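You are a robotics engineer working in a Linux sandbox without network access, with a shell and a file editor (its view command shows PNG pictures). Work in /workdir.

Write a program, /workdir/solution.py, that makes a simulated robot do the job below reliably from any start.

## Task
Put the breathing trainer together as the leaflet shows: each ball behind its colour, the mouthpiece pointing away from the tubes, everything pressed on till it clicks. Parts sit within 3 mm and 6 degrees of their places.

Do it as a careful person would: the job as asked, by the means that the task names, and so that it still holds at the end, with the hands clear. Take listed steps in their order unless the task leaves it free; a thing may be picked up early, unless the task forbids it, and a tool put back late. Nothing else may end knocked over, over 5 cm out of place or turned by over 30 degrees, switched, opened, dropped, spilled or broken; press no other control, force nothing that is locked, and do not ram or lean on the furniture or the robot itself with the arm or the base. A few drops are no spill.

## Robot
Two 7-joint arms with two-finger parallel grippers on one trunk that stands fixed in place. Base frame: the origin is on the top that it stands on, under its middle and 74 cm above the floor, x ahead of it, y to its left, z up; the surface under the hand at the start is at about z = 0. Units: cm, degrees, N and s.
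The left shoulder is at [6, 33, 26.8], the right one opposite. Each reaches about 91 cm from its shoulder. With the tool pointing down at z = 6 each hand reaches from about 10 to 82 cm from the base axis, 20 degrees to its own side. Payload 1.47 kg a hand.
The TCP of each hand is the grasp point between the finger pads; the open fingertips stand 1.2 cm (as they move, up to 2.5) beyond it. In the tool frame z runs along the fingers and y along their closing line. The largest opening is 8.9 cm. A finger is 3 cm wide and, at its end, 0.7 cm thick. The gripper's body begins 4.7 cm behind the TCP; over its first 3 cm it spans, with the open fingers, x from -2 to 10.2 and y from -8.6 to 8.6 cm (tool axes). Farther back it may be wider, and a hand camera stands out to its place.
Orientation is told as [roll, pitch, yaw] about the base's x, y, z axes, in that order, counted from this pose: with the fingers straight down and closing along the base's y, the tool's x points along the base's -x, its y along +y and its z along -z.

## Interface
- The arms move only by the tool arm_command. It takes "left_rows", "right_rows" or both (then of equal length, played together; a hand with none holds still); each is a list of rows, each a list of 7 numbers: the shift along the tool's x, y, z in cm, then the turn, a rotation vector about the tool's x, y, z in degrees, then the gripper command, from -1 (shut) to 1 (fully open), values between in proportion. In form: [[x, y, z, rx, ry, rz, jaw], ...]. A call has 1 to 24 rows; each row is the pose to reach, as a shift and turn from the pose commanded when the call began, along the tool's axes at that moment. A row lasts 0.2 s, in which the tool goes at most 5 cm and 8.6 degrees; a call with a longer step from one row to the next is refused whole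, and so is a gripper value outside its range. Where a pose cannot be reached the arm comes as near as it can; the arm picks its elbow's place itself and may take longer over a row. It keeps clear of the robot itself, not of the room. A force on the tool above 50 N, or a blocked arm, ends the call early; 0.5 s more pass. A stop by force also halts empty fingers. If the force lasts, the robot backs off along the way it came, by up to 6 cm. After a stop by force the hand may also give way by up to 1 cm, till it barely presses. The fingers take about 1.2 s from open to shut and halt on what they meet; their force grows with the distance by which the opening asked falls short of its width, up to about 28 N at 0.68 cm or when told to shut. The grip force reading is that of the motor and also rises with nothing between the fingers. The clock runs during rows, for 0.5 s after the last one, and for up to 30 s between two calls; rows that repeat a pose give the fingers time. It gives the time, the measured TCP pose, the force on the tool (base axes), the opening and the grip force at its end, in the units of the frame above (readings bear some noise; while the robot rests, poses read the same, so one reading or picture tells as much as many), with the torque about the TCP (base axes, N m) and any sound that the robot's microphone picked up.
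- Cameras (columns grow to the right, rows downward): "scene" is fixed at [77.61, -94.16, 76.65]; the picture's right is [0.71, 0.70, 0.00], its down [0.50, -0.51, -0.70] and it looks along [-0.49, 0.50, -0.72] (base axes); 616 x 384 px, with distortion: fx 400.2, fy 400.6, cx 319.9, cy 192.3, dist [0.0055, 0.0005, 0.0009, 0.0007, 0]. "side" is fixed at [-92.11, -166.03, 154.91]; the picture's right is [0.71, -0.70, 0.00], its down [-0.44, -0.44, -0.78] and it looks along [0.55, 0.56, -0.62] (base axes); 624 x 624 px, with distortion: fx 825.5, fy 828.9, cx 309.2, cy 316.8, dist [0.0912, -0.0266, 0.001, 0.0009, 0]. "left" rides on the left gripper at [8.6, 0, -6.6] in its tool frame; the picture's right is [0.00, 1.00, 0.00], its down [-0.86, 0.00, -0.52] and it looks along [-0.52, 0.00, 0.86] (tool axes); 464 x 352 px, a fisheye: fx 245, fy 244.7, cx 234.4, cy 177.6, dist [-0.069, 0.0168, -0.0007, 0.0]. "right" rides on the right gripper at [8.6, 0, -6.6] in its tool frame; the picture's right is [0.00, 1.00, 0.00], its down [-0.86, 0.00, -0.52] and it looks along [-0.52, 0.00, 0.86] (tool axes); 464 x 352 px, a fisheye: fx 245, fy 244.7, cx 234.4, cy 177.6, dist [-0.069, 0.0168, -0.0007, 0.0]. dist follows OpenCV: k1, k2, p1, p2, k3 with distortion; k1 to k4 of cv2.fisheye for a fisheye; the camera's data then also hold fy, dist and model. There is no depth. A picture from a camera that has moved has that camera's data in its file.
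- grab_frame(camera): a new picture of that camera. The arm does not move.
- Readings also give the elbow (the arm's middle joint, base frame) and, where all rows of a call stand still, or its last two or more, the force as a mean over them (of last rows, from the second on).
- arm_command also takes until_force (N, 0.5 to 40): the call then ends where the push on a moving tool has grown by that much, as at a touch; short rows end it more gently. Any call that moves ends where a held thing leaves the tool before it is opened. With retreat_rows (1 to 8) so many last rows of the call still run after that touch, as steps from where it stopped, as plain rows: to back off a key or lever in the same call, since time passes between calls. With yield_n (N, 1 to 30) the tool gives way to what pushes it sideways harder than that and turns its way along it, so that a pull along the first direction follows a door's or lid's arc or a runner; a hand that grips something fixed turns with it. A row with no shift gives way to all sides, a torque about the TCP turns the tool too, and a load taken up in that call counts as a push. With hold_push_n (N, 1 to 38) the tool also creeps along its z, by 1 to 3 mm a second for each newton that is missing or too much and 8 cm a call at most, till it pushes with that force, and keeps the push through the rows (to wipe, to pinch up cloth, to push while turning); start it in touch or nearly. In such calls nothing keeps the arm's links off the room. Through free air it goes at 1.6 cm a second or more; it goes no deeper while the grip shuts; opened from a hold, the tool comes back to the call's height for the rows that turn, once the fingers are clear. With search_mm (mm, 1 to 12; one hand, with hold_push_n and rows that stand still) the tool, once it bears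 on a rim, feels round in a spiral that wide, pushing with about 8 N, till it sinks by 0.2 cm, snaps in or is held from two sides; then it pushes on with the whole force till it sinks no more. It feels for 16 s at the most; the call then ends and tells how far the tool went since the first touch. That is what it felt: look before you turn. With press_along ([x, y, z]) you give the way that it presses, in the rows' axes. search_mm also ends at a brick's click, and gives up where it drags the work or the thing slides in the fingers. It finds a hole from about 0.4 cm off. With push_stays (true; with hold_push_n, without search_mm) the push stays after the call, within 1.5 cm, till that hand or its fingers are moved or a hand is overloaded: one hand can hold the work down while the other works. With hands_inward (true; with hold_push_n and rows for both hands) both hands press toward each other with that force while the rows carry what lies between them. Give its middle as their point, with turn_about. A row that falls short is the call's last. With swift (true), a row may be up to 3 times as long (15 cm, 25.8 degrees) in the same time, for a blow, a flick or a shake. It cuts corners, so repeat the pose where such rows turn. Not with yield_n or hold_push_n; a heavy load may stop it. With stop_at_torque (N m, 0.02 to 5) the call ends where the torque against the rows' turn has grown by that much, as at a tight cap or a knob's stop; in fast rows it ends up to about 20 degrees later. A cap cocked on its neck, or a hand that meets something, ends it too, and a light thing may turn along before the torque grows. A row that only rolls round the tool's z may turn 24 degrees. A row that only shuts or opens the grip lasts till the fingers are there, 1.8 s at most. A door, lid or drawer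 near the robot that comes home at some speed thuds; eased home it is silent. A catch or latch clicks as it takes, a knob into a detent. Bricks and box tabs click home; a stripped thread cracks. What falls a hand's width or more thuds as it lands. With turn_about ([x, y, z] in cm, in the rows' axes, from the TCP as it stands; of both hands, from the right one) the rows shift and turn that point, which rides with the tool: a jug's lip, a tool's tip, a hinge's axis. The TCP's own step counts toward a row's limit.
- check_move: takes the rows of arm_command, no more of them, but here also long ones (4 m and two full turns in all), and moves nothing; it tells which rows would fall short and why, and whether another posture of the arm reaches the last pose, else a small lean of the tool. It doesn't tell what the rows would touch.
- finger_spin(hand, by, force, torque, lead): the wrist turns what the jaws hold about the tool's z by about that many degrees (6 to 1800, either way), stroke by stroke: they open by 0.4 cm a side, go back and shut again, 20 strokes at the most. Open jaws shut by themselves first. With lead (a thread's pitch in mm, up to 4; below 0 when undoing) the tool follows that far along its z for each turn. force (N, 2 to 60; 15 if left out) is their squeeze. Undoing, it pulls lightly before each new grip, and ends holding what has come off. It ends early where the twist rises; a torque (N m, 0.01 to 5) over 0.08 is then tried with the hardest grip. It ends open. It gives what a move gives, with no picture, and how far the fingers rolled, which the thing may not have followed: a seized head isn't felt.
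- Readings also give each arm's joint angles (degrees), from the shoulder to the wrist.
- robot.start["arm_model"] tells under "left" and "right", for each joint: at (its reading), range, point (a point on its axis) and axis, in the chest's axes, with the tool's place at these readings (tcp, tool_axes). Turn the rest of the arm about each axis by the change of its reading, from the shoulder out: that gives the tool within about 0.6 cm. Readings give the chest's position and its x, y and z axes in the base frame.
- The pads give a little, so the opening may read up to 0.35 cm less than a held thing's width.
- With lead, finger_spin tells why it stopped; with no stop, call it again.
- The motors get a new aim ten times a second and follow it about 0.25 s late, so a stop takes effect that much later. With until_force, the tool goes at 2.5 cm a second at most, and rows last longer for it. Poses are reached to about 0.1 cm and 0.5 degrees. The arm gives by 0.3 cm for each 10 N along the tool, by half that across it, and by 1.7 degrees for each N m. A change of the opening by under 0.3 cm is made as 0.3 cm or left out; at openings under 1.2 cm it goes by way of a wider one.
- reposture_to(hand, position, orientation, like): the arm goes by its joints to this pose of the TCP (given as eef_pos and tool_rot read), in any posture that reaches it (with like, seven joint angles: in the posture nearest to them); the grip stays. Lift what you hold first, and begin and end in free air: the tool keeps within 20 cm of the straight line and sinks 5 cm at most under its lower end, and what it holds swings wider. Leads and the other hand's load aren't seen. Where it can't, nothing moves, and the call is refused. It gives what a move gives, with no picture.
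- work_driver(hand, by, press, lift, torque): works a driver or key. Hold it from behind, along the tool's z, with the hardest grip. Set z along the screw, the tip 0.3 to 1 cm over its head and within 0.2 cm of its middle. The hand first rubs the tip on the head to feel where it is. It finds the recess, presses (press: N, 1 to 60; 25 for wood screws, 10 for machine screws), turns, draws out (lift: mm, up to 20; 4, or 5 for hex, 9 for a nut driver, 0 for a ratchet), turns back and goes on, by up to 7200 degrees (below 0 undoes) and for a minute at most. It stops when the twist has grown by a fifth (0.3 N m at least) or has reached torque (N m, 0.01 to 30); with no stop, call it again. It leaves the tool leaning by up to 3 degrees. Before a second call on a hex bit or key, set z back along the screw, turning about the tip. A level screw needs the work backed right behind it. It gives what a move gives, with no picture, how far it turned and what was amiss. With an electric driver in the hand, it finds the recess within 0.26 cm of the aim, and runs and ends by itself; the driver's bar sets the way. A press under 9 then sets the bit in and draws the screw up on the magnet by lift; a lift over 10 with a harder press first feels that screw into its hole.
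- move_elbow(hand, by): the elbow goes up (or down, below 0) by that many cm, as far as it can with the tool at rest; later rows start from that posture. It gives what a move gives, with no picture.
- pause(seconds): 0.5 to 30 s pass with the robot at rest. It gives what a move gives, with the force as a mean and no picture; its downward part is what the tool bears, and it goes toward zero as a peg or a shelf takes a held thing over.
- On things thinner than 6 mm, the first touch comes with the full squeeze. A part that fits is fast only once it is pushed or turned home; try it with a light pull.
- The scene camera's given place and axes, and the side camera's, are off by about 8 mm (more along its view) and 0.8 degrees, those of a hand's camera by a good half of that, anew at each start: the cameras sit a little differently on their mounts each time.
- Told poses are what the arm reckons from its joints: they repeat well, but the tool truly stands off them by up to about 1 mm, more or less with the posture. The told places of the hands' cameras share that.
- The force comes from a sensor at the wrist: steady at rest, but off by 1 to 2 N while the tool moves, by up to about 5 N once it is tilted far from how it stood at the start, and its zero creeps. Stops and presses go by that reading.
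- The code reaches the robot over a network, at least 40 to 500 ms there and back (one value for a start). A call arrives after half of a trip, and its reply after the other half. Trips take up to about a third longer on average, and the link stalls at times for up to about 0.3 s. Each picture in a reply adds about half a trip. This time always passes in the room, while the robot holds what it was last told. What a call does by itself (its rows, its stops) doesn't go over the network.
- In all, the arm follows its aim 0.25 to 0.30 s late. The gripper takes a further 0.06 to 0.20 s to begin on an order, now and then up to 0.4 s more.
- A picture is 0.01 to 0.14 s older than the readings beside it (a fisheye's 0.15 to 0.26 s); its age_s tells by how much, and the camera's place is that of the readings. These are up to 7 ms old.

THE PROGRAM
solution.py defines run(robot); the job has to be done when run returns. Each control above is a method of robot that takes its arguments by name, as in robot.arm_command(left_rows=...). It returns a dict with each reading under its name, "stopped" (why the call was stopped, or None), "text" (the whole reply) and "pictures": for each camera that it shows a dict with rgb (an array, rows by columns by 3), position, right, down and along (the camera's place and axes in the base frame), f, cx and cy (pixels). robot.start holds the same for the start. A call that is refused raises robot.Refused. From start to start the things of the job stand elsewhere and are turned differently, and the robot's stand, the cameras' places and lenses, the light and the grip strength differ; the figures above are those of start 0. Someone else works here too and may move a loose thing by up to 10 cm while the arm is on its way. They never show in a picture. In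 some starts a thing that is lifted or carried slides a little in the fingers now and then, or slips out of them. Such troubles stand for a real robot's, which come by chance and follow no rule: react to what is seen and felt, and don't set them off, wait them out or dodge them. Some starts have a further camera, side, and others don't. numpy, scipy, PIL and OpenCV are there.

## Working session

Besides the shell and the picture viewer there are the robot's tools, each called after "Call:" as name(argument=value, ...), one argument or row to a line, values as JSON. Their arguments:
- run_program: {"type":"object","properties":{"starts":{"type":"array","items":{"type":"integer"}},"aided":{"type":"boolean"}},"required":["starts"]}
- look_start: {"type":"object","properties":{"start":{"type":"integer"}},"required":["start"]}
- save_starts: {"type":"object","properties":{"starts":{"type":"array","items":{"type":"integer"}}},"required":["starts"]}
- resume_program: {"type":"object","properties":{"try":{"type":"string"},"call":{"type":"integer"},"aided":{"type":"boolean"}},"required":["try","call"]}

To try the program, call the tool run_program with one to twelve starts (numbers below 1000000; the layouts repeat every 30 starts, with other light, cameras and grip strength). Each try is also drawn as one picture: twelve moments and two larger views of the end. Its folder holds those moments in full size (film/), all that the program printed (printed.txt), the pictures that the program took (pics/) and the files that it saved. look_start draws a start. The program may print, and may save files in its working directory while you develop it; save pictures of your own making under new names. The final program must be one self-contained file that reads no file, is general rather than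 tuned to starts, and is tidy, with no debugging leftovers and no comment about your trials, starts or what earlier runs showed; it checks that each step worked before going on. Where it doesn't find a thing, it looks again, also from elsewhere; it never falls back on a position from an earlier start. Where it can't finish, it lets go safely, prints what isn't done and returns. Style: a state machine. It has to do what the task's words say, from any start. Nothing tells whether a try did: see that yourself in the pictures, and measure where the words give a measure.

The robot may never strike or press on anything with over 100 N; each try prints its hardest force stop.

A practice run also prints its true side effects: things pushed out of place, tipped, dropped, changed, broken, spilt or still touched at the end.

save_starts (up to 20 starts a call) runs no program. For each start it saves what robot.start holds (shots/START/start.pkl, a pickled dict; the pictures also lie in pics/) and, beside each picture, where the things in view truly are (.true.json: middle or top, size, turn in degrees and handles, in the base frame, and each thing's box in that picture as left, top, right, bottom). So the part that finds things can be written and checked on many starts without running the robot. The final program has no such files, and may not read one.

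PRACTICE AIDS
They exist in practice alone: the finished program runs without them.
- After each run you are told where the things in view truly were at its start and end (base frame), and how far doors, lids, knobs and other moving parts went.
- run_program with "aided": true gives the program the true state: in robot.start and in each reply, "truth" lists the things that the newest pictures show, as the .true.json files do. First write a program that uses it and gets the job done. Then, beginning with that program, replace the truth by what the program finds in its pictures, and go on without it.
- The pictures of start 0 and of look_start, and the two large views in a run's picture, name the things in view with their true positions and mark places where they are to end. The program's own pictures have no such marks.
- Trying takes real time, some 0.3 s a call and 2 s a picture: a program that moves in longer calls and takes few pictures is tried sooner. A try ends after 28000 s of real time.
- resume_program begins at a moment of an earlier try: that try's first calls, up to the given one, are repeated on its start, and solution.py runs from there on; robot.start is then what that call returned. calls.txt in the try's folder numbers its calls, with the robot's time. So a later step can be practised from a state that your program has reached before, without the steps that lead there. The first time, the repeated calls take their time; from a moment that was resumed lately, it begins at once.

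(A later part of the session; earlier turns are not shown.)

```bash
cd /workdir && cat src/h_job.py
```

```text
# ---------------------------------------------------------------- the job

SURVEY_SPOTS = ((26, -74), (33, -56), (24, -38), (33, -20), (24, -2), (30, 12))
EXTRA_FORCES = (5, 8, 13)
MOST_PROBES = 14
MOST_TRIES = 4
MOST_SETBACKS = 14


class State(Enum):
    PREPARE = auto()
    SURVEY = auto()
    STUDY_BASE = auto()
    CHOOSE = auto()
    FIND = auto()
    VERIFY = auto()
    NUDGE = auto()
    PICK = auto()
    CARRY = auto()
    ALIGN = auto()
    DROP_IN = auto()
    FEEL = auto()
    SQUARE_UP = auto()
    PRESS_ON = auto()
    SET_DOWN = auto()
    CHECK = auto()
    PUSH_HOME = auto()
    REFASTEN = auto()
    RECOVER = auto()
    INSPECT = auto()
    GIVE_UP = auto()
    DONE = auto()


def outward(point):
    """The heading at which the camera stands beyond a point, seen from the arm's foot."""
    return bearing(np.subtract(point[:2], SHOULDER[:2]))


def dot_colours(base, views):
    """The colours of the base's three dots, in the order of the sockets."""
    dots = apply(base.pose, [(*dot, DOT_TOP) for dot in DOTS])
    strength = {colour: sum(read(view.channel(colour), view.pixels(dots)).clip(0) for view in views)
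                for colour in COLOURS}
    return max(permutations(COLOURS), key=lambda order: sum(strength[colour][i] for i, colour in enumerate(order)))


class Job:
    """The state machine. Each state is a method that returns the next state."""

    def __init__(self, robot):
        self.robot, self.arm, self.lens, self.scene = robot, Arm(robot), Lens(robot.start), Scene()
        self.survey_views = []
        self.steps = []
        self.plan = None
        self.hold = None
        self.place = None
        self.sought = None
        self.doubted = None
        self.maybe_in_seat = False
        self.setbacks = 0
        self.failed = []
        self.tries = 0
        self.presses = 0

    def run(self):
        state = State.PREPARE
        while state is not State.DONE:
            try:
                state = getattr(self, state.name.lower())()
            except (Trouble, self.robot.Refused) as trouble:
                print(f"{state.name.lower()}: {trouble}")
                self.setbacks += 1
                state = State.RECOVER if self.setbacks <= MOST_SETBACKS else State.GIVE_UP

    # ---- helpers

    @property
    def step(self):
        return self.steps[len(self.scene.seated)]

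    @property
    def base(self):
        return self.scene.of_kind(BASE)[0]

    def wanted(self, kind):
        """How many things of a kind should be lying about."""
        left = sum(step.kind is kind for step in self.steps[len(self.scene.seated):])
        held = bool(self.hold) and self.plan.thing.kind is kind
        return (1 if kind is BASE or kind is TRAY else left) - held

    def hand(self):
        gap = round(self.arm.gap, 1)
        return laden(gap, self.hold.kind, self.hold.pose) if self.hold else hand_balls(gap)

    def way_obstacles(self):
        low = self.hold and carry_height(self.hold.kind) < TALLEST
        return Obstacles(self.scene.solids()) if low else self.scene.overhead()

    def swing_to(self, joints):
        travel(self.arm, joints, self.hand(), self.way_obstacles())

    def rise(self):
        """Goes straight up till the hand and its load are over everything."""
        rise = max(rise_for(self.arm.tool, self.hand(), carry_height(self.hold.kind) if self.hold else TALLEST),
                   rise_for(self.arm.tool, hand_balls(round(self.arm.gap, 1)), TALLEST))
        if rise > 0.3:
            self.arm.reach(shifted(self.arm.tool, UP * rise), within=1.0)

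    def look(self):
        """Takes a picture, and with it measures how a held part sits."""
        view = View(self.arm.picture(), self.lens, self.arm.gap)
        if self.hold:
            self.hold.update(view, self.scene.blockers())
            view.blockers += bodies_at(view.tool @ self.hold.pose, self.hold.kind.shape)
        return view

    def look_at(self, point, headings, distance, slant):
        """The views of a point from about each of the headings, as far as the arm can get there."""
        views = []
        for heading in headings:
            for joints in view_postures(point, heading, distance, slant, self.hand(), self.way_obstacles())[:15:5]:
                with suppress(NoWay):
                    self.swing_to(joints)
                    views.append(self.look())
                    break
        return views

    def look_over_table(self):
        spots = SURVEY_SPOTS if self.arm.tool[1, 3] < SHOULDER[1] else SURVEY_SPOTS[::-1]
        return [view for spot in spots for view in self.look_at(np.r_[spot, 0], [outward(spot) / 2], 42, 0)]

    def searches(self, places):
        """Ever wider looks for something that may be at one of some places, as (views, area) pairs."""
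        for headings, place in product(np.array([(-50, 50), (140, -140)]), places):
            yield self.look_at(np.r_[place[:2], 4], outward(place) + headings, 27, 22), around(place, 16)
        yield self.look_over_table(), TABLE_AREA
        cells = self.scene.grid.points()[10::22, 10::22][ndimage.maximum_filter(self.scene.bare, 9)[10::22, 10::22]]
        for cell in sorted(cells[cells[:, 0] < 50], key=lambda cell: norm(cell - (places or cells)[0])):
            yield self.look_at(cell + 4 * UP, [outward(cell)], 28, 15), around(cell, 13)

    def miss(self, thing):
        """Forgets a thing that is not where it was, and has it looked for."""
        self.scene.forget(thing)
        raise Trouble(f"the {thing.kind.name} is not where it was")

    def follow(self, thing, views):
        """Measures a thing anew; the last of the views must show it."""
        if not self.scene.track(thing, views):
            self.miss(thing)

    def aim(self):
        """The tool pose that brings the held part to its place."""
        return (self.base.pose if self.plan.to_seat else np.eye(4)) @ self.place @ inv(self.hold.pose)

    def height(self):
        """How far the held part is above its place."""
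        return self.arm.tool[2, 3] - self.aim()[2, 3]

    def let_go(self):
        self.arm.ease_off()
        width, self.hold = self.hold.grip.width, None
        self.arm.open_to(width + RELEASE)
        self.rise()

    def push_on(self, step):
        """Presses with the shut fingertips on the part in a step's seat; False if they did not meet it."""
        kind, self.arm.clicked = step.kind, False
        visit = plan_push(kind, self.base.pose @ step.seat, Obstacles(self.scene.solids()))
        if not visit:
            return False
        place = inv(self.base.pose) @ visit.tool
        self.arm.open_to(0)
        self.swing_to(visit.hover)
        self.follow(self.base, [self.look()])
        self.arm.reach(shifted(self.base.pose @ place, UP * kind.entry), TOUCH)
        met = self.arm.sink(kind.entry + 1.0, kind.force + EXTRA_FORCES[-1])
        self.rise()
        return met

    def step_done(self):
        self.scene.last_seen.pop(self.step.kind.name, None)
        self.scene.seated.append(self.step)
        self.maybe_in_seat, self.setbacks, self.failed = False, 0, []
        return State.CHOOSE

    # ---- states

    def prepare(self):
        self.arm.rise_and_park_left()
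        return State.SURVEY

    def survey(self):
        views = self.survey_views = self.look_over_table()
        self.lens.cast = colour_cast(views)
        self.scene.map_table(views)
        self.scene.update(views, TABLE_AREA, [(BASE, 1)])
        return State.CHOOSE

    def study_base(self):
        """Looks at the base from all round, to learn the dots' colours and how the camera sits."""
        base, views = self.base, []
        for heading, distance, slant in ((-170, 24, 20), (-90, 24, 20), (0, 24, 20), (-90, 38, 0)):
            views += self.look_at(base.centre, [bearing(base.pose[:3, 0]) + heading], distance, slant)
        fit = fit_shape(BASE.shape, base.pose, views, ON_FLOOR, spans=(32, 24, 16, 12, 8, 4, 3, 2), calibrate=True)
        if not believable(BASE, fit, 1.45):
            self.lens.offset = np.eye(4)
            self.miss(base)
        base.pose = fit.pose
        self.steps = leaflet_steps(dot_colours(base, views))
        kinds = [TRAY, COVER, FILTER, MOUTHPIECE, *BALLS.values()]
        self.scene.update(self.survey_views, TABLE_AREA, [(kind, 1) for kind in kinds])
        return State.CHOOSE

    def choose(self):
        if self.setbacks > MOST_SETBACKS:
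            return State.GIVE_UP
        if not self.scene.of_kind(BASE) and not (self.hold and self.plan.thing.kind is BASE):
            self.sought = BASE
            return State.FIND
        if not self.steps:
            return State.STUDY_BASE
        if self.hold:
            return State.CARRY
        if self.maybe_in_seat:
            return State.CHECK
        if self.arm.popped:
            return State.REFASTEN
        if len(self.scene.seated) == len(self.steps):
            return State.INSPECT
        things = self.scene.of_kind(self.step.kind)
        if not things:
            self.sought = self.step.kind
            return State.FIND
        things.sort(key=lambda thing: apart(thing.pose, self.base.pose))
        for thing in things:
            self.plan = (thing.is_sure or thing.is_upright) and plan_next(self.scene, thing, self.steps, self.failed)
            if not (thing.is_sure or self.plan and self.plan.to_seat):
                self.doubted = thing
                return State.VERIFY
            if self.plan:
                return State.NUDGE if self.plan.route.grip is SHUT else State.PICK
        self.miss(things[0])

    def find(self):
        kinds = [BASE, TRAY, COVER, FILTER, MOUTHPIECE, *BALLS.values(), TUBE] if self.steps else [BASE]
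        places = [self.scene.last_seen[self.sought.name]] if self.sought.name in self.scene.last_seen else []
        if TRAY_TOP in self.sought.rests[0].floors:
            places += [tray.centre for tray in self.scene.of_kind(TRAY)]
        for views, area in self.searches(places):
            self.scene.update(views, area, [(kind, self.wanted(kind)) for kind in kinds])
            if self.scene.of_kind(self.sought):
                return State.CHOOSE
        self.scene.mirages.clear()
        self.setbacks += MOST_SETBACKS // 3
        raise Trouble(f"the {self.sought.name} is nowhere to be seen")

    def verify(self):
        """Has a close look at a thing before anything is moved for its sake."""
        thing = self.doubted
        views = self.look_at(thing.centre, outward(thing.centre) + np.array([-100, 0, 100]), 20, 22)
        if not self.scene.study(thing, views):
            self.miss(thing)
        return State.CHOOSE

    def nudge(self):
        """Pushes a part along the table, out of a place where the fingers cannot take it."""
        thing, route = self.plan.thing, self.plan.route
        self.arm.open_to(0)
        self.swing_to(route.pick.hover)
        self.follow(thing, [self.look()])
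        self.arm.land(route.pick.tool)
        self.arm.glide(route.place.tool, TOUCH)
        self.arm.glide(shifted(self.arm.tool, unit(route.pick.tool[:3, 3] - route.place.tool[:3, 3]) / 2), TOUCH)
        thing.pose, thing.is_sure, self.doubted = route.place.part, False, thing
        self.setbacks += 1
        self.rise()
        return State.VERIFY

    def pick(self):
        thing, route = self.plan.thing, self.plan.route
        hold = inv(route.pick.tool) @ route.pick.part
        self.failed.append(route.pick.tool)
        self.arm.open_to(route.grip.width + OPENING)
        self.swing_to(route.pick.hover)
        views = [self.look()]
        self.follow(thing, views)
        if apart(thing.pose @ inv(hold), route.pick.tool) > 0.8:
            raise Trouble(f"the {thing.kind.name} has shifted")
        top = skin(put(thing.pose, route.kind.solids))[:, 2].max()
        tool = thing.pose @ inv(hold)
        self.arm.reach(shifted(tool, UP * rise_for(tool, self.hand(), top - 0.5)), TOUCH)
        self.follow(thing, views + [self.look()])
        self.arm.land(thing.pose @ inv(hold))
        self.arm.close_on(route.grip.width)
        self.failed.pop()
        hold = inv(self.arm.tool) @ thing.pose
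        hold = shifted(hold, apply(hold, route.grip.point) * (0, -1, 0))
        self.hold, self.tries = Hold(route, hold, self.look(), self.scene.blockers(thing)), 0
        self.scene.take(thing)
        self.rise()
        return State.CARRY

    def carry(self):
        self.look()
        self.tries += 1
        hold, route, visit = self.hold, self.plan.route, None
        goal = self.base.pose @ self.step.release if self.plan.to_seat else route.place.part
        if self.tries <= MOST_TRIES and not self.arm.popped:
            obstacles = Obstacles(self.scene.solids())
            visit = plan_place(hold.kind, hold.grip, hold.pose, goal, obstacles, SLACK, self.failed)
        if not visit:
            self.plan = self.plan._replace(to_seat=False)
            back = route.pick._replace(part=route.pick.tool @ hold.pose)
            visit = self.tries <= MOST_TRIES + 2 and plan_parking(self.scene, hold, self.arm.tool[:3, 3]) or back
        self.failed.append(visit.tool)
        self.place = inv(self.base.pose) @ visit.part if self.plan.to_seat else visit.part
        self.swing_to(visit.hover)
        return State.ALIGN if self.plan.to_seat else State.SET_DOWN

    def align(self):
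        kind, hovering = self.step.kind, self.aim()
        views = [self.look()]
        self.follow(self.base, views)
        if norm(step_between(hovering, self.aim()) * (1, 1, 1, 0.15, 0.15, 0.15)) > 1.2:
            raise Trouble(f"the base or the {kind.name} has shifted")
        self.arm.reach(shifted(self.aim(), UP * (kind.entry + 1.4)), TOUCH)
        self.follow(self.base, views + [self.look()])
        return State.FEEL if kind.force else State.DROP_IN

    def drop_in(self):
        self.arm.land(self.aim())
        self.follow(self.base, [self.look()])
        if apart(self.arm.tool, self.aim()) > 0.6:
            raise Trouble(f"the {self.hold.kind.name} is not over its tube")
        self.maybe_in_seat = True
        self.let_go()
        return State.CHECK

    def feel(self):
        """Lowers the part at one spot after another till it enters its seat."""
        kind, probes = self.step.kind, []
        self.arm.clicked, self.presses, rim = False, 0, kind.entry
        for _ in range(MOST_PROBES):
            tip = self.hold.pose[:3, 3]
            over = shifted(self.aim(), np.r_[next_probe(probes), rim + (0.4 if probes else 0.75)])
            self.arm.reach(over, TOUCH, within=0.08, tip=tip)
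            bearing_point = self.arm.bear_down(self.height() + 0.5, tip)
            if self.height() < -0.7:
                raise Trouble(f"the {kind.name} met nothing at its seat")
            if self.arm.popped:
                raise Trouble("a part has come loose")
            if self.arm.clicked or self.height() < rim - ENTERED:
                return State.SQUARE_UP if self.hold.grip.rolls and not self.arm.clicked else State.PRESS_ON
            place = apply(self.arm.tool, tip) - apply(self.aim(), tip)
            probes.append(Probe(place[:2], place[2], bearing_point * kind.hint))
            rim = max(rim, place[2])
            self.arm.glide(shifted(self.arm.tool, UP * (rim + 0.7 - self.height())))
            self.look()
        raise Trouble(f"the {kind.name} did not find its seat")

    def square_up(self):
        """Turns an entered part about its foot till it stands straight and points the right way."""
        kind = self.step.kind
        for _ in range(4):
            self.arm.ease_off()
            self.follow(self.base, [self.look()])
            part = self.arm.tool @ self.hold.pose
            miss = step_between(self.base.pose @ self.place, part)
            entered = norm(miss[:2]) < 0.5 and miss[2] < kind.entry - ENTERED / 2 and norm(miss[3:5]) < 8
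            if self.arm.clicked or entered and norm(miss[3:]) < 2:
                return State.PRESS_ON
            if not entered:
                raise Trouble(f"the {kind.name} is not in its seat")
            self.arm.glide(part @ pose(turn=rot_vector(-miss[3:])) @ inv(self.hold.pose))
        raise Trouble(f"the {kind.name} does not stand straight")

    def press_on(self):
        """Presses, harder each time, till the part clicks."""
        if not self.arm.clicked and self.presses < len(EXTRA_FORCES):
            force = self.step.kind.force + EXTRA_FORCES[self.presses]
            self.presses += 1
            self.arm.sink(max(self.height(), 0) + 0.15, force - max(self.arm.force[2], 0))
            if not self.arm.clicked:
                return State.SQUARE_UP
        self.maybe_in_seat = True
        self.let_go()
        return self.step_done() if self.arm.clicked else State.CHECK

    def set_down(self):
        thing = self.plan.thing
        self.look()
        self.arm.reach(shifted(self.aim(), UP * 2), TOUCH)
        self.look()
        if self.arm.glide(shifted(self.aim(), UP * 0.7), TOUCH) and not self.arm.sink(2.0, 2.5):
            raise Trouble(f"the {thing.kind.name} did not come to rest")
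        thing.pose = self.place
        self.scene.add(thing)
        self.setbacks += 1
        self.failed.pop()
        self.let_go()
        return State.CHOOSE

    def check(self):
        """Looks whether a part that has left the hand without a click is in its seat."""
        step = self.step
        for heading in (-90, -120):
            centre = apply(self.base.pose @ step.seat, step.kind.shape[0].centre)
            views = self.look_at(centre, [bearing(self.base.pose[:3, 0]) + heading], 22, 40)
            self.follow(self.base, views)
            if self.scene.shows_in_seat(step, views):
                return State.PUSH_HOME if step.kind.force else self.step_done()
        self.maybe_in_seat = False
        self.scene.last_seen.setdefault(step.kind.name, centre)
        return State.CHOOSE

    def push_home(self):
        """Presses on a part that stands in its seat."""
        self.maybe_in_seat = self.push_on(self.step)
        if not self.arm.clicked:
            raise Trouble(f"the {self.step.kind.name} did not click home")
        return self.step_done()

    def refasten(self):
        """Presses once more on each seated part that can be got at, since one of them has come loose."""
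        for step in self.scene.seated:
            if step.kind.force:
                self.push_on(step)
        self.arm.popped = False
        return State.CHOOSE

    def recover(self):
        if self.hold and not self.arm.held_width:
            self.scene.last_seen[self.plan.thing.kind.name] = apply(self.arm.tool, self.hold.pose[:3, 3])
            self.hold, self.maybe_in_seat = None, self.plan.to_seat
        if not self.hold and self.arm.jaw == -1 and self.arm.gap > 0.5:
            self.arm.open_to(self.arm.gap + RELEASE)
        try:
            self.rise()
        except Trouble:
            self.arm.glide(shifted(self.arm.tool, rot_z(outward(self.arm.tool[:3, 3])) @ ALONG_X), TOUCH)
            raise
        return State.CHOOSE if self.survey_views else State.PREPARE

    def inspect(self):
        """Looks the whole trainer over."""
        views = self.look_at(self.base.centre + 5 * UP, bearing(self.base.pose[:3, 0]) + np.array([-130, -50]), 24, 35)
        self.follow(self.base, views)
        doubtful = ", ".join(step.name for step in self.steps if not self.scene.shows_in_seat(step, views))
        print(f"All steps are made, but these do not look right: {doubtful}" if doubtful else "The trainer is together.")
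        return State.DONE

    def give_up(self):
        """Puts down what is held, takes the hand clear and tells what is left."""
        with suppress(Trouble, self.robot.Refused):
            visit = self.hold and self.arm.held_width and plan_parking(self.scene, self.hold, self.arm.tool[:3, 3])
            if visit:
                self.rise()
                self.swing_to(visit.hover)
        with suppress(Trouble, self.robot.Refused):
            if self.hold and self.arm.held_width:
                self.arm.glide(shifted(self.arm.tool, -UP * self.arm.tool[2, 3]), touch=3)
        with suppress(Trouble, self.robot.Refused):
            self.hold = None
            self.arm.open_to(self.arm.gap + RELEASE)
            self.rise()
        print("Not done:", ", ".join(step.name for step in self.steps[len(self.scene.seated):]) or "everything")
        return State.DONE


def run(robot):
    Job(robot).run()
```

```bash
cd /workdir && cat src/e_parts.py src/f_scene.py
```

```text
# ---------------------------------------------------------------- the parts

# A way to lie: the pose on the table, the turn after which it looks the same, the heights of the surfaces
# to look on, and what shows of the part then, if that is not its shape.
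Rest = namedtuple("Rest", "pose period floors shape", defaults=((0.0,), None))
# A way to be held. closing is None for any diameter; sink is how far the fingertips pass the point;
# rolls tells that the part's turn about its own axis matters, and that the pads do not fix it.
Grip = namedtuple("Grip", "point closing width sink rolls", defaults=(False,))
# rests: upright first, then ever harder to get up from; grips: the one that seats the part first;
# least_score: what a fit must reach to be believed; form: "round", "ball" or None;
# entry: how deep the part goes into its seat; force: what it takes to make it click;
# hint: whether a part that bears on its seat's rim must go toward that point (1) or away from it (-1);
# held_shape: what shows of it between the fingers, if that is not its shape.
Kind = namedtuple("Kind", "name shape solids rests least_score grips form entry force hint held_shape",
                  defaults=((), None, 0.0, 0.0, 0, None))

COLOURS = ("red", "yellow", "green")
SOCKETS = ((-4.9, 2.4), (-1.1, 2.4), (2.7, 2.4))
DOTS = ((-4.9, -0.2), (-1.11, -0.2), (2.28, -0.2))
DOT_TOP = 1.67
PORT = (4.8, -3.0)
POST = (5.7, 2.4)
PEG_PLACES = tuple(product((-6.0, 0.0, 6.0), (-4.0, 4.0)))
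PLATE_TOP = 1.46
TRAY_TOP = 0.65
FLOORS = np.array([0.0, TRAY_TOP, PLATE_TOP])
ALONG_X, ALONG_Y, ALONG_Z = np.eye(3)


def drum(*levels):
    """The rings of a round body, from (radius, height) pairs."""
    return [circle(radius, z) for radius, z in levels]


def dome(radius, z, height, angles):
    return [(radius * np.cos(angle), z + height * np.sin(angle)) for angle in np.radians(angles)]


def oval(half_width, half_height, distance):
    """A ring of the mouthpiece's spout."""
    return apply(pose((0, 0, 2.03), rot_vector((82, 0, 0))), circle(1, distance) * (half_width, half_height, 1))


def fallen(kind, *turns, period=360):
    """A kind with more rests: turned over by some rotation vectors, and touching the table."""
    cloud = np.vstack([piece.ends[0] for piece in kind.shape if isinstance(piece, Body)])
    frames = [pose(turn=rot_vector(turn)) @ pose(-kind.shape[0].centre) for turn in turns]
    return kind._replace(rests=kind.rests + [
        Rest(shifted(frame, -UP * apply(frame, cloud)[:, 2].min()), period) for frame in frames])


BASE = Kind(
    "base",
    [Body([corners((-7.54, 7.54), (-5.34, 5.34), (0.45, PLATE_TOP))], "blue"),
     Body([corners((-0.75, 0.75), (-1.25, 1.25), (PLATE_TOP, 13.03)) + (*POST, 0)], "blue"),
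     Body([circle(0.5, z, *POST) for z in (13.0, 13.7)], "blue"),
     Ring("spot", "dark", circle(0.91, 2.7, *PORT)),
     *(Ring("spot", "paint", circle(0.42, DOT_TOP, *dot)) for dot in DOTS)],
    [box(15.2, 10.8, 0, 1.5), box(11.2, 3.6, 0, 2.1, *SOCKETS[1]), cylinder(1.35, 0, 2.7, *PORT),
     box(1.6, 2.7, 0, 13.7, *POST)],
    [Rest(level(), 180)], 0.55, [Grip((*POST, 10.5), ALONG_Y, 2.6, 1.5)])
TRAY = Kind(
    "tray", [Body([corners((-9, 9), (-7, 7), (0, TRAY_TOP))], "white")], [box(18, 14, 0, 0.6)],
    [Rest(level(), 180)], 0.45)
TUBE = fallen(Kind(
    "tube",
    [Body(drum((1.35, 0), (1.35, 11.5)), "tint", clear=True), Ring("line", "ink", circle(1.42, 10.42)),
     Ring("arc", "ink", circle(1.42, 1.08))],
    [cylinder(1.4, 0, 11.5)],
    [Rest(level(), 0, (TRAY_TOP, 0.0), [Ring("line", "ink", circle(1.42, 10.42))])], 0.42,
    [Grip((0, 0, 10.5), None, 2.8, 2.2), Grip((0, 0, 9.5), None, 2.8, 0.5)], "round", 0.65, 17, -1,
    [Ring("line", "shade", circle(1.42, 10.42)), Ring("arc", "shade", circle(1.42, 1.08))]),
    (0, 90, 0), period=180)
BALLS = {colour: Kind(
    colour + " ball", [Body(drum(*dome(1.02, 0, 1.02, np.arange(-82.5, 90, 15))), colour)],
    [cylinder(1.05, -1.05, 1.05)], [Rest(level(z=1.05), 0, (TRAY_TOP, 0.0))], 0.6,
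    [Grip((0, 0, 0), None, 2.1, 0.6)], "ball") for colour in COLOURS}
COVER = fallen(Kind(
    "cover",
    [Body([corners((-7.07, 7.07), (-1.96, 1.96), (0, 1.8))], "blue"),
     *(Ring("spot", "dark", circle(1.55, 0, x)[::-1]) for x, _ in SOCKETS),
     Ring("spot", "white", circle(0.82, 1.8, POST[0]))],
    [box(14.2, 4, 0, 1.8)], [Rest(level(), 180)], 0.6,
    [Grip((0, 0, 0.9), ALONG_Y, 4.0, 0.6), *(Grip((x, 0, 0.9), ALONG_Y, 4.0, 0.3) for x in (-5.2, 5.2)),
     *(Grip((x, 0, 0.9), ALONG_Z, 1.8, 1.0) for x in (-5.2, 5.2))], None, 0.65, 21),
    *np.outer((90, -90, 180), ALONG_Y), *np.outer((90, -90), ALONG_X), period=180)
FILTER = fallen(Kind(
    "filter",
    [Body(drum((1.86, 1.45), (1.86, 2.72)), "white"), Body(drum((0.87, 0), (0.87, 1.5)), "white"),
     Body(drum((0.74, 2.7), (0.74, 3.85))), Ring("bottom", "band", circle(1.86, 1.8)),
     Ring("top", "band", circle(1.86, 2.2)), Ring("spot", "dark", circle(0.52, 3.85))],
    [cylinder(1.9, 1.3, 2.6), cylinder(0.86, 0, 3.85)], [Rest(level(), 0)], 0.5,
    [Grip((0, 0, 1.92), None, 3.8, 1.0)], "round", 1.1, 17, -1),
    *np.outer((55, 126, 180, 90), ALONG_Y))
MOUTHPIECE = fallen(Kind(
    "mouthpiece",
    [Body(drum((1.22, 0), *dome(1.22, 2.4, 0.69, (0, 20, 40, 60, 80))), "orange"),
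     Body([oval(1.07, 0.54, 0.3), oval(0.95, 0.44, 3.15)], "orange"),
     Body([oval(1.1, 0.59, 3.15), oval(1.1, 0.59, 3.35)], "orange"), Ring("spot", "shade", oval(0.83, 0.33, 3.35))],
    [cylinder(1.25, 0, 3.1), box(2.2, 3.4, 1.5, 3.05, 0, -1.7)], [Rest(level(), 360)], 0.5,
    [Grip((0, 0, 1.5), ALONG_X, 2.5, 1.0, True), Grip((0, -1.05, 2.2), ALONG_Y, 4.6, 0.6),
     Grip((0, 0, 1.5), ALONG_Z, 3.1, 0.6)], None, 1.0, 12, 1),
    (41, 0, 0), *np.outer((94, -94, 148, -148, 180), ALONG_Y))


class Step:
    """A step of the leaflet: a part's seat in the base's frame, and the pose at which it is let go."""

    def __init__(self, name, kind, seat, drop=0.0):
        self.name, self.kind, self.seat, self.release = name, kind, seat, shifted(seat, UP * drop)


def leaflet_steps(colours):
    """The steps in their order, given the colours of the dots in front of the sockets."""
    return [
        *(Step(f"tube behind the {colour} dot", TUBE, level(*socket, 1.65)) for colour, socket in zip(colours, SOCKETS)),
        *(Step(f"{colour} ball", BALLS[colour], level(*socket, 2.7), 11.5) for colour, socket in zip(colours, SOCKETS)),
        Step("cover", COVER, level(0, POST[1], 12.5)),
        Step("filter", FILTER, level(*PORT, 1.55)),
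        Step("mouthpiece", MOUTHPIECE, level(*PORT, 4.4))]


# ---------------------------------------------------------------- what is on the table

TABLE_AREA = ((-6.0, -96.0), (72.0, 36.0))
SURE_TABLE = ((12.0, -48.0), (42.0, -2.0))
TALLEST = 14.5
LEAFLET_WIDTH = 42.0
LEAFLET_TILT = 30.3
LEAFLET_LENGTH = 31.0
UNKNOWN_STANDS = [box(60, 160, 0, 27, 72, -30)]
ON_FLOOR = np.array([1.0, 1.0, 0, 0, 0, 10])
NEAR_FLOOR = ON_FLOOR + (0, 0, 0.4, 0, 0, 0)
TIPPED = NEAR_FLOOR + (0, 0, 0, 4, 4, 0)
LEAST_SEEN = 20
BALL_PAINT = -0.02
ACROSS_SIGHT = unit(np.cross(ALONG_Y, -CAMERA[:3, 3]))


def around(point, reach):
    return point[:2] - reach, point[:2] + reach


def colour_cast(views):
    """The table's colour as the camera renders it; the pictures are divided by it."""
    cells = Grid(*SURE_TABLE, 1.0).points().reshape(-1, 3)
    samples = []
    for view in views:
        pixels = view.pixels(cells)
        pixels = pixels[view.shows(pixels) & unblocked(view.camera[:3, 3], cells, view.blockers)].astype(int)
        samples.append(view.picture["rgb"][pixels[:, 1], pixels[:, 0]] + 1.0)
    colours = np.vstack(samples)
    return np.median(colours / colours.mean(axis=1, keepdims=True), axis=0)


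def bare_table(grid, views):
    """The cells that some view shows as part of the table's wide, even top."""
    (x0, y0), (x1, y1) = SURE_TABLE
    seeds = (grid.x > x0) & (grid.x < x1) & (grid.y > y0) & (grid.y < y1)
    bare, patches = np.zeros(seeds.shape, bool), []
    for view in views:
        shades = np.log(view.picture["rgb"] + 8.0).transpose(2, 0, 1)
        even = np.max([ndimage.gaussian_gradient_magnitude(shade, 1.3) for shade in shades], axis=0) < 0.016
        even &= abs(view.channel("blue")) < 0.12
        labels = ndimage.label(ndimage.binary_opening(even, iterations=2))[0]
        labels, weight = grid.project(view, labels.astype(np.float32), 0.0)
        patches.append(np.where((weight > 0.04) & (labels == labels.round()), labels, 0).astype(int))
    for labels in patches * 2:
        votes = np.bincount(labels[seeds | bare], minlength=labels.max() + 1)
        votes[0] = 0
        bare |= (votes > max(0.25 * votes.max(), 40))[labels]
    return bare


def stands(grid, bare):
    """The leaflet and other sheets that stand at the back, found as long straight borders of the bare table."""
    along = np.linspace(-0.5, 0.5, 21) * (LEAFLET_WIDTH - 2)
    end = LEAFLET_WIDTH / 2
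    inner = [(x, y) for x in (0, 1, 5) for y in along]
    outer = [(x, y) for x in (-1, -2, -2) for y in along]
    for side in (1, -1):
        inner += [(x, side * (end - 1.5)) for x in range(1, 8)]
        outer += [(x, side * (end + 2)) for x in range(1, 8)]
    yaws = np.arange(-24, 25, 2)
    scores = np.array([grid.contrast(1.0 - bare, inner @ turn.T, [outer @ turn.T], 1.0)
                       for turn in rot_z(yaws)[:, :2, :2]])
    feet = []
    for x, y, layer in grid.peaks(scores * (grid.x > 33) * (grid.x < 58), 20, 0.4):
        if all(abs(y - foot[1, 3]) > LEAFLET_WIDTH for foot in feet):
            feet.append(level(x, y, 0, yaws[layer]))
    sheet = [box(12, LEAFLET_WIDTH + 2, 0, LEAFLET_LENGTH, 6)]
    found = [solid for foot in feet for solid in put(foot @ pose(turn=rot_y(LEAFLET_TILT)), sheet)]
    return found if any(foot[1, 3] < 5 for foot in feet) else UNKNOWN_STANDS


def rest_of(kind, frame):
    axes = slice(2 if kind.form else 0, 3)
    return min(kind.rests, key=lambda rest: norm(rest.pose[2, axes] - frame[2, axes]))


def settled(kind, frame):
    """A pose, moved up or down to rest on the nearest floor."""
    floors = FLOORS[:1] if kind is BASE or kind is TRAY else FLOORS
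    gaps = floors + apply(rest_of(kind, frame).pose, kind.shape[0].centre)[2] - apply(frame, kind.shape[0].centre)[2]
    return shifted(frame, UP * gaps[np.argmin(abs(gaps))])


class Thing:
    def __init__(self, kind, frame):
        self.kind, self.pose = kind, frame
        self.is_sure = False

    @property
    def centre(self):
        return apply(self.pose, self.kind.shape[0].centre)

    @property
    def is_upright(self):
        return rest_of(self.kind, self.pose) is self.kind.rests[0]

    def count_in(self, things):
        """How many of some things are of this one's kind and at its place."""
        return sum(other.kind is self.kind and norm(other.centre - self.centre) < 3.3 for other in things)


def bodies_of(things):
    return [pair for thing in things if thing.kind is not TRAY for pair in bodies_at(thing.pose, thing.kind.shape)]


class Scene:
    """Where things are, as far as that is known. Seated parts ride on the base."""

    def __init__(self):
        self.grid = Grid(*TABLE_AREA, 0.75)
        self.bare = np.zeros(self.grid.x.shape, bool)
        self.stands = UNKNOWN_STANDS
        self.loose = []
        self.seated = []
        self.pegs = []
        self.last_seen = {}
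        self.mirages = []

    def of_kind(self, kind):
        return [thing for thing in self.loose if thing.kind is kind]

    def riders(self, thing):
        return [Thing(step.kind, thing.pose @ step.seat) for step in self.seated if thing.kind is BASE]

    def things(self, *without):
        return [one for thing in self.loose if thing not in without for one in (thing, *self.riders(thing))]

    def solids(self, *without):
        things = self.things(*without)
        pegs = self.pegs if any(thing.kind is TRAY for thing in things) else []
        return ROBOT_SOLIDS + self.stands + pegs + [
            solid for thing in things for solid in put(thing.pose, thing.kind.solids)]

    def overhead(self):
        """The obstacles for moves that pass over everything on the table, wherever it may be by now."""
        return Obstacles(ROBOT_SOLIDS + self.stands + [box(300, 300, -5, TALLEST)])

    def blockers(self, *without):
        return bodies_of(self.things(*without))

    def add(self, thing):
        """Notes a thing; the table under it counts as bare for when it has gone."""
        self.loose.append(thing)
        self.bare |= Obstacles(put(thing.pose, thing.kind.solids)).distance(self.grid.points(0.5)) < 2.5

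    def take(self, thing):
        """Notes that a thing is in the hand. A tube that stood on the tray leaves its peg bare."""
        self.loose.remove(thing)
        if thing.kind is TUBE and thing.is_upright and thing.pose[2, 3] > TRAY_TOP / 2:
            self.pegs += put(thing.pose, [cylinder(1.2, 0, 1.4)])

    def forget(self, thing):
        self.loose.remove(thing)
        if thing.kind is TRAY:
            self.pegs = []
        if thing.is_sure or thing.kind.name not in self.last_seen:
            self.last_seen[thing.kind.name] = thing.centre
        if not thing.is_sure:
            self.mirages.append(thing)

    def clearance(self, without):
        """For each cell: how far it is from anything that stands on the table, and from the table's edge."""
        to_unknown = ndimage.distance_transform_edt(np.pad(self.bare, 1))[1:-1, 1:-1] * self.grid.cell
        return np.minimum(to_unknown, Obstacles(self.solids(without)).distance(self.grid.points(0.5)))

    def map_table(self, views):
        self.bare = bare_table(self.grid, views)
        self.stands = stands(self.grid, self.bare)

    def fit(self, thing, views, spans):
        """Fits a thing to the views nearest to it; it may shift on its floor and turn about the vertical.

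        Two or more views also tell which floor that is, and how far a fallen thing is tipped.
        """
        kind, rest = thing.kind, rest_of(thing.kind, thing.pose)
        shape, spins = rest.shape or kind.shape, (1, 1, 1, 1, 1, rest.period > 0)
        nearest = sorted(views, key=lambda view: apart(view.camera, thing.pose))[:3]
        blockers = bodies_of(self.things(thing) + self.riders(thing))
        if len(views) == 1 and kind is not BASE:
            return fit_shape(shape, thing.pose, nearest, ON_FLOOR * spins, blockers, spans)
        free = fit_shape(shape, thing.pose, nearest, NEAR_FLOOR * spins if thing.is_upright else TIPPED, blockers, spans)
        if not believable(kind, free, 0.6):
            return free
        resting = fit_shape(shape, settled(kind, free.pose), nearest, ON_FLOOR * spins, blockers, spans[-2:])
        return free._replace(pose=resting.pose)

    def track(self, thing, views):
        """Corrects a thing's pose by the views; False if the last of them should show it there and does not."""
        fit = self.fit(thing, views[-1:], (10, 5, 2))
        if not believable(thing.kind, fit, 0.85):
            return fit.seen < LEAST_SEEN and thing.is_sure
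        if len(views) > 1:
            joint = self.fit(thing, views, (6, 3, 2))
            fit = joint if joint.score > 0.75 * fit.score else fit
        thing.pose, thing.is_sure = fit.pose, True
        return True

    def has_room(self, thing):
        """Whether a thing can be at its pose without reaching into another."""
        others = Obstacles(self.solids(*self.of_kind(TRAY)))
        inner = skin(put(thing.pose, thing.kind.solids))
        return others.distance(inner + (thing.centre - inner) * 0.2).min() > -0.2

    def on_pegs(self, views):
        """Fits of a tube on each place where the tray may have a peg, by the view that shows it best."""
        guesses = [tray.pose @ level(*place, TRAY_TOP) for tray in self.of_kind(TRAY) for place in PEG_PLACES]
        return [max((self.fit(Thing(TUBE, guess), [view], (6, 4, 2)) for view in views), key=merit) for guess in guesses]

    def spot(self, kind, views, area):
        """The things of a kind that the views show and that are not noted yet, the likeliest first."""
        fits = [self.fit(Thing(kind, guess), views, (6, 4, 2)) for rest in kind.rests for floor in rest.floors
                for guess in likely_poses(rest.shape or kind.shape, rest, floor, views, *area)]
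        fits = (self.on_pegs(views) if kind is TUBE else []) + sorted(fits, key=merit, reverse=True)
        found = []
        for fit in fits:
            thing = Thing(kind, fit.pose)
            if not thing.count_in(self.things() + found) and self.has_room(thing):
                if believable(kind, fit):
                    found.append(thing)
                elif believable(kind, fit, 0.6) and kind is not TUBE:
                    self.last_seen.setdefault(kind.name, thing.centre)
        return [thing for thing in found if thing.count_in(self.mirages) < 2]

    def study(self, thing, views):
        """Finds out afresh how a thing lies; False if the views do not show it at about its place."""
        kind = thing.kind
        self.loose.remove(thing)
        guesses = [level(*thing.centre[:2], floor, yaw) @ rest.pose
                   for rest in kind.rests for floor in rest.floors for yaw in range(0, rest.period or 1, 30)]
        guesses += [thing.pose, *(other.pose for other in self.spot(kind, views, around(thing.centre, 5)))]
        fits = [self.fit(Thing(kind, guess), views, (12, 8, 4, 2)) for guess in guesses]
        fits = [fit for fit in fits if believable(kind, fit) and thing.count_in([Thing(kind, fit.pose)])]
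        self.loose.append(thing)
        if fits:
            thing.pose, thing.is_sure = max(fits, key=merit).pose, True
        return bool(fits)

    def update(self, views, area, wanted):
        """Brings an area up to date: forgets what has gone, and looks for what is missing of each kind."""
        for kind, count in wanted if views else ():
            for thing in self.of_kind(kind):
                if (area[0] < thing.centre[:2]).all() and (thing.centre[:2] < area[1]).all():
                    fit = self.fit(thing, views, (6, 4, 2))
                    if fit.seen > 60 and fit.score < kind.least_score / 2:
                        self.forget(thing)
            missing = count - len(self.of_kind(kind))
            for thing in self.spot(kind, views, area)[:missing] if missing > 0 else ():
                self.add(thing)

    def shows_in_seat(self, step, views):
        """Whether the views show a step's part in its seat, straight and the right way round."""
        kind, seat = step.kind, self.of_kind(BASE)[0].pose @ step.seat
        if kind.form == "ball":
            points = apply(seat, np.vstack([circle(0.3, 0.3), circle(0.6, 0.3)]))
            return any(np.median(read(view.channel("paint"), view.pixels(points))) > BALL_PAINT for view in views)
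        blockers = [pair for pair in self.blockers() if not np.allclose(pair[0], seat)]
        fit = fit_shape(kind.shape, seat, views, (0.2, 0.2, 0.3, 2, 2, 0 if kind.form else 4), blockers, (5, 3, 2))
        miss = step_between(seat, fit.pose)
        return believable(kind, fit, 0.75) and norm(miss[:2]) < 0.5 and norm(miss[3:]) < 6


def merit(fit):
    return fit.score if fit.seen >= LEAST_SEEN else 0.0


def believable(kind, fit, strictness=1.0):
    return merit(fit) > kind.least_score * strictness


class Hold:
    """How a part sits in the fingers: its pose in the tool's frame.

    The camera sees it a little off that pose. This bias is learnt from a first view, before the part is lifted.
    """

    def __init__(self, route, frame, view, blockers):
        self.kind, self.grip, self.pose, self.bias = route.kind, route.grip, frame, np.eye(4)
        self.shape = self.kind.held_shape or self.kind.shape
        first = self._fit(view, blockers, (0.3, 0.2, 0.3, 1, 1, 0 if self.kind.form else 1))
        self.first_score = first.score
        if believable(self.kind, first):
            self.bias = first.pose @ inv(frame)
        self.first_match = self._match(view, blockers) or 1.0

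    def _match(self, view, blockers):
        """The share of the part's edges that are still in their place in the picture; None if they are hidden."""
        frame, hits = view.tool @ self.bias @ self.pose, []
        for piece in self.shape[:1] if self.kind is TUBE else self.shape:
            _, pixels, normals = edge_samples(piece, self.shape, frame, view, blockers)
            if piece.channel and len(pixels):
                hits += list(abs(edge_offsets(view, piece, pixels, normals, 3)) < 1.2)
        return np.mean(hits) if len(hits) > 10 else None

    def _fit(self, view, blockers, freedom, slide=np.eye(4), spans=(6, 3, 2)):
        middle = view.tool @ pose(apply(self.bias @ self.pose, self.grip.point))
        guess = middle @ slide @ inv(middle) @ view.tool @ self.bias @ self.pose
        pivot = middle @ pose(turn=rot_y(bearing(self.pose[(2, 0), 2])))
        turns = self.kind.form != "ball"
        fit = fit_shape(self.shape, guess, [view], np.multiply(freedom, (1, 1, 1, turns, turns, turns)),
                        blockers, spans, pivot)
        return fit._replace(pose=inv(view.tool) @ fit.pose)

    def update(self, view, blockers):
        """Follows a slide between the pads, if the view clearly shows one."""
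        match = self._match(view, blockers)
        if match is None or match > self.first_match * (0.4 if self.kind is TUBE else 0.8):
            return
        least_slide = 0.15 if match > self.first_match * 0.4 else 0.05
        freedom = (0.15, 0, 0.15, 0, 1.5, 3 * self.grip.rolls)
        best = self._fit(view, blockers, freedom, spans=(10, 5, 2))
        if best.seen >= LEAST_SEEN and best.score < 0.7 * self.first_score:
            for far, tip in product((0, -0.5, 0.5, -1, 1, -1.5, 1.5), (0, -10, 10, -22, 22)):
                fit = self._fit(view, blockers, freedom, pose(far * ACROSS_SIGHT, rot_y(tip)), (10, 5, 2))
                if believable(self.kind, fit) and fit.score > max(best.score + 0.05, 0.8 * self.first_score):
                    best = fit
        frame, marks = inv(self.bias) @ best.pose, [(0, 0, 0), self.grip.point, self.shape[-1].centre]
        slide = norm(apply(frame, marks) - apply(self.pose, marks), axis=1).max()
        if believable(self.kind, best) and slide > least_slide:
            self.pose = frame
```

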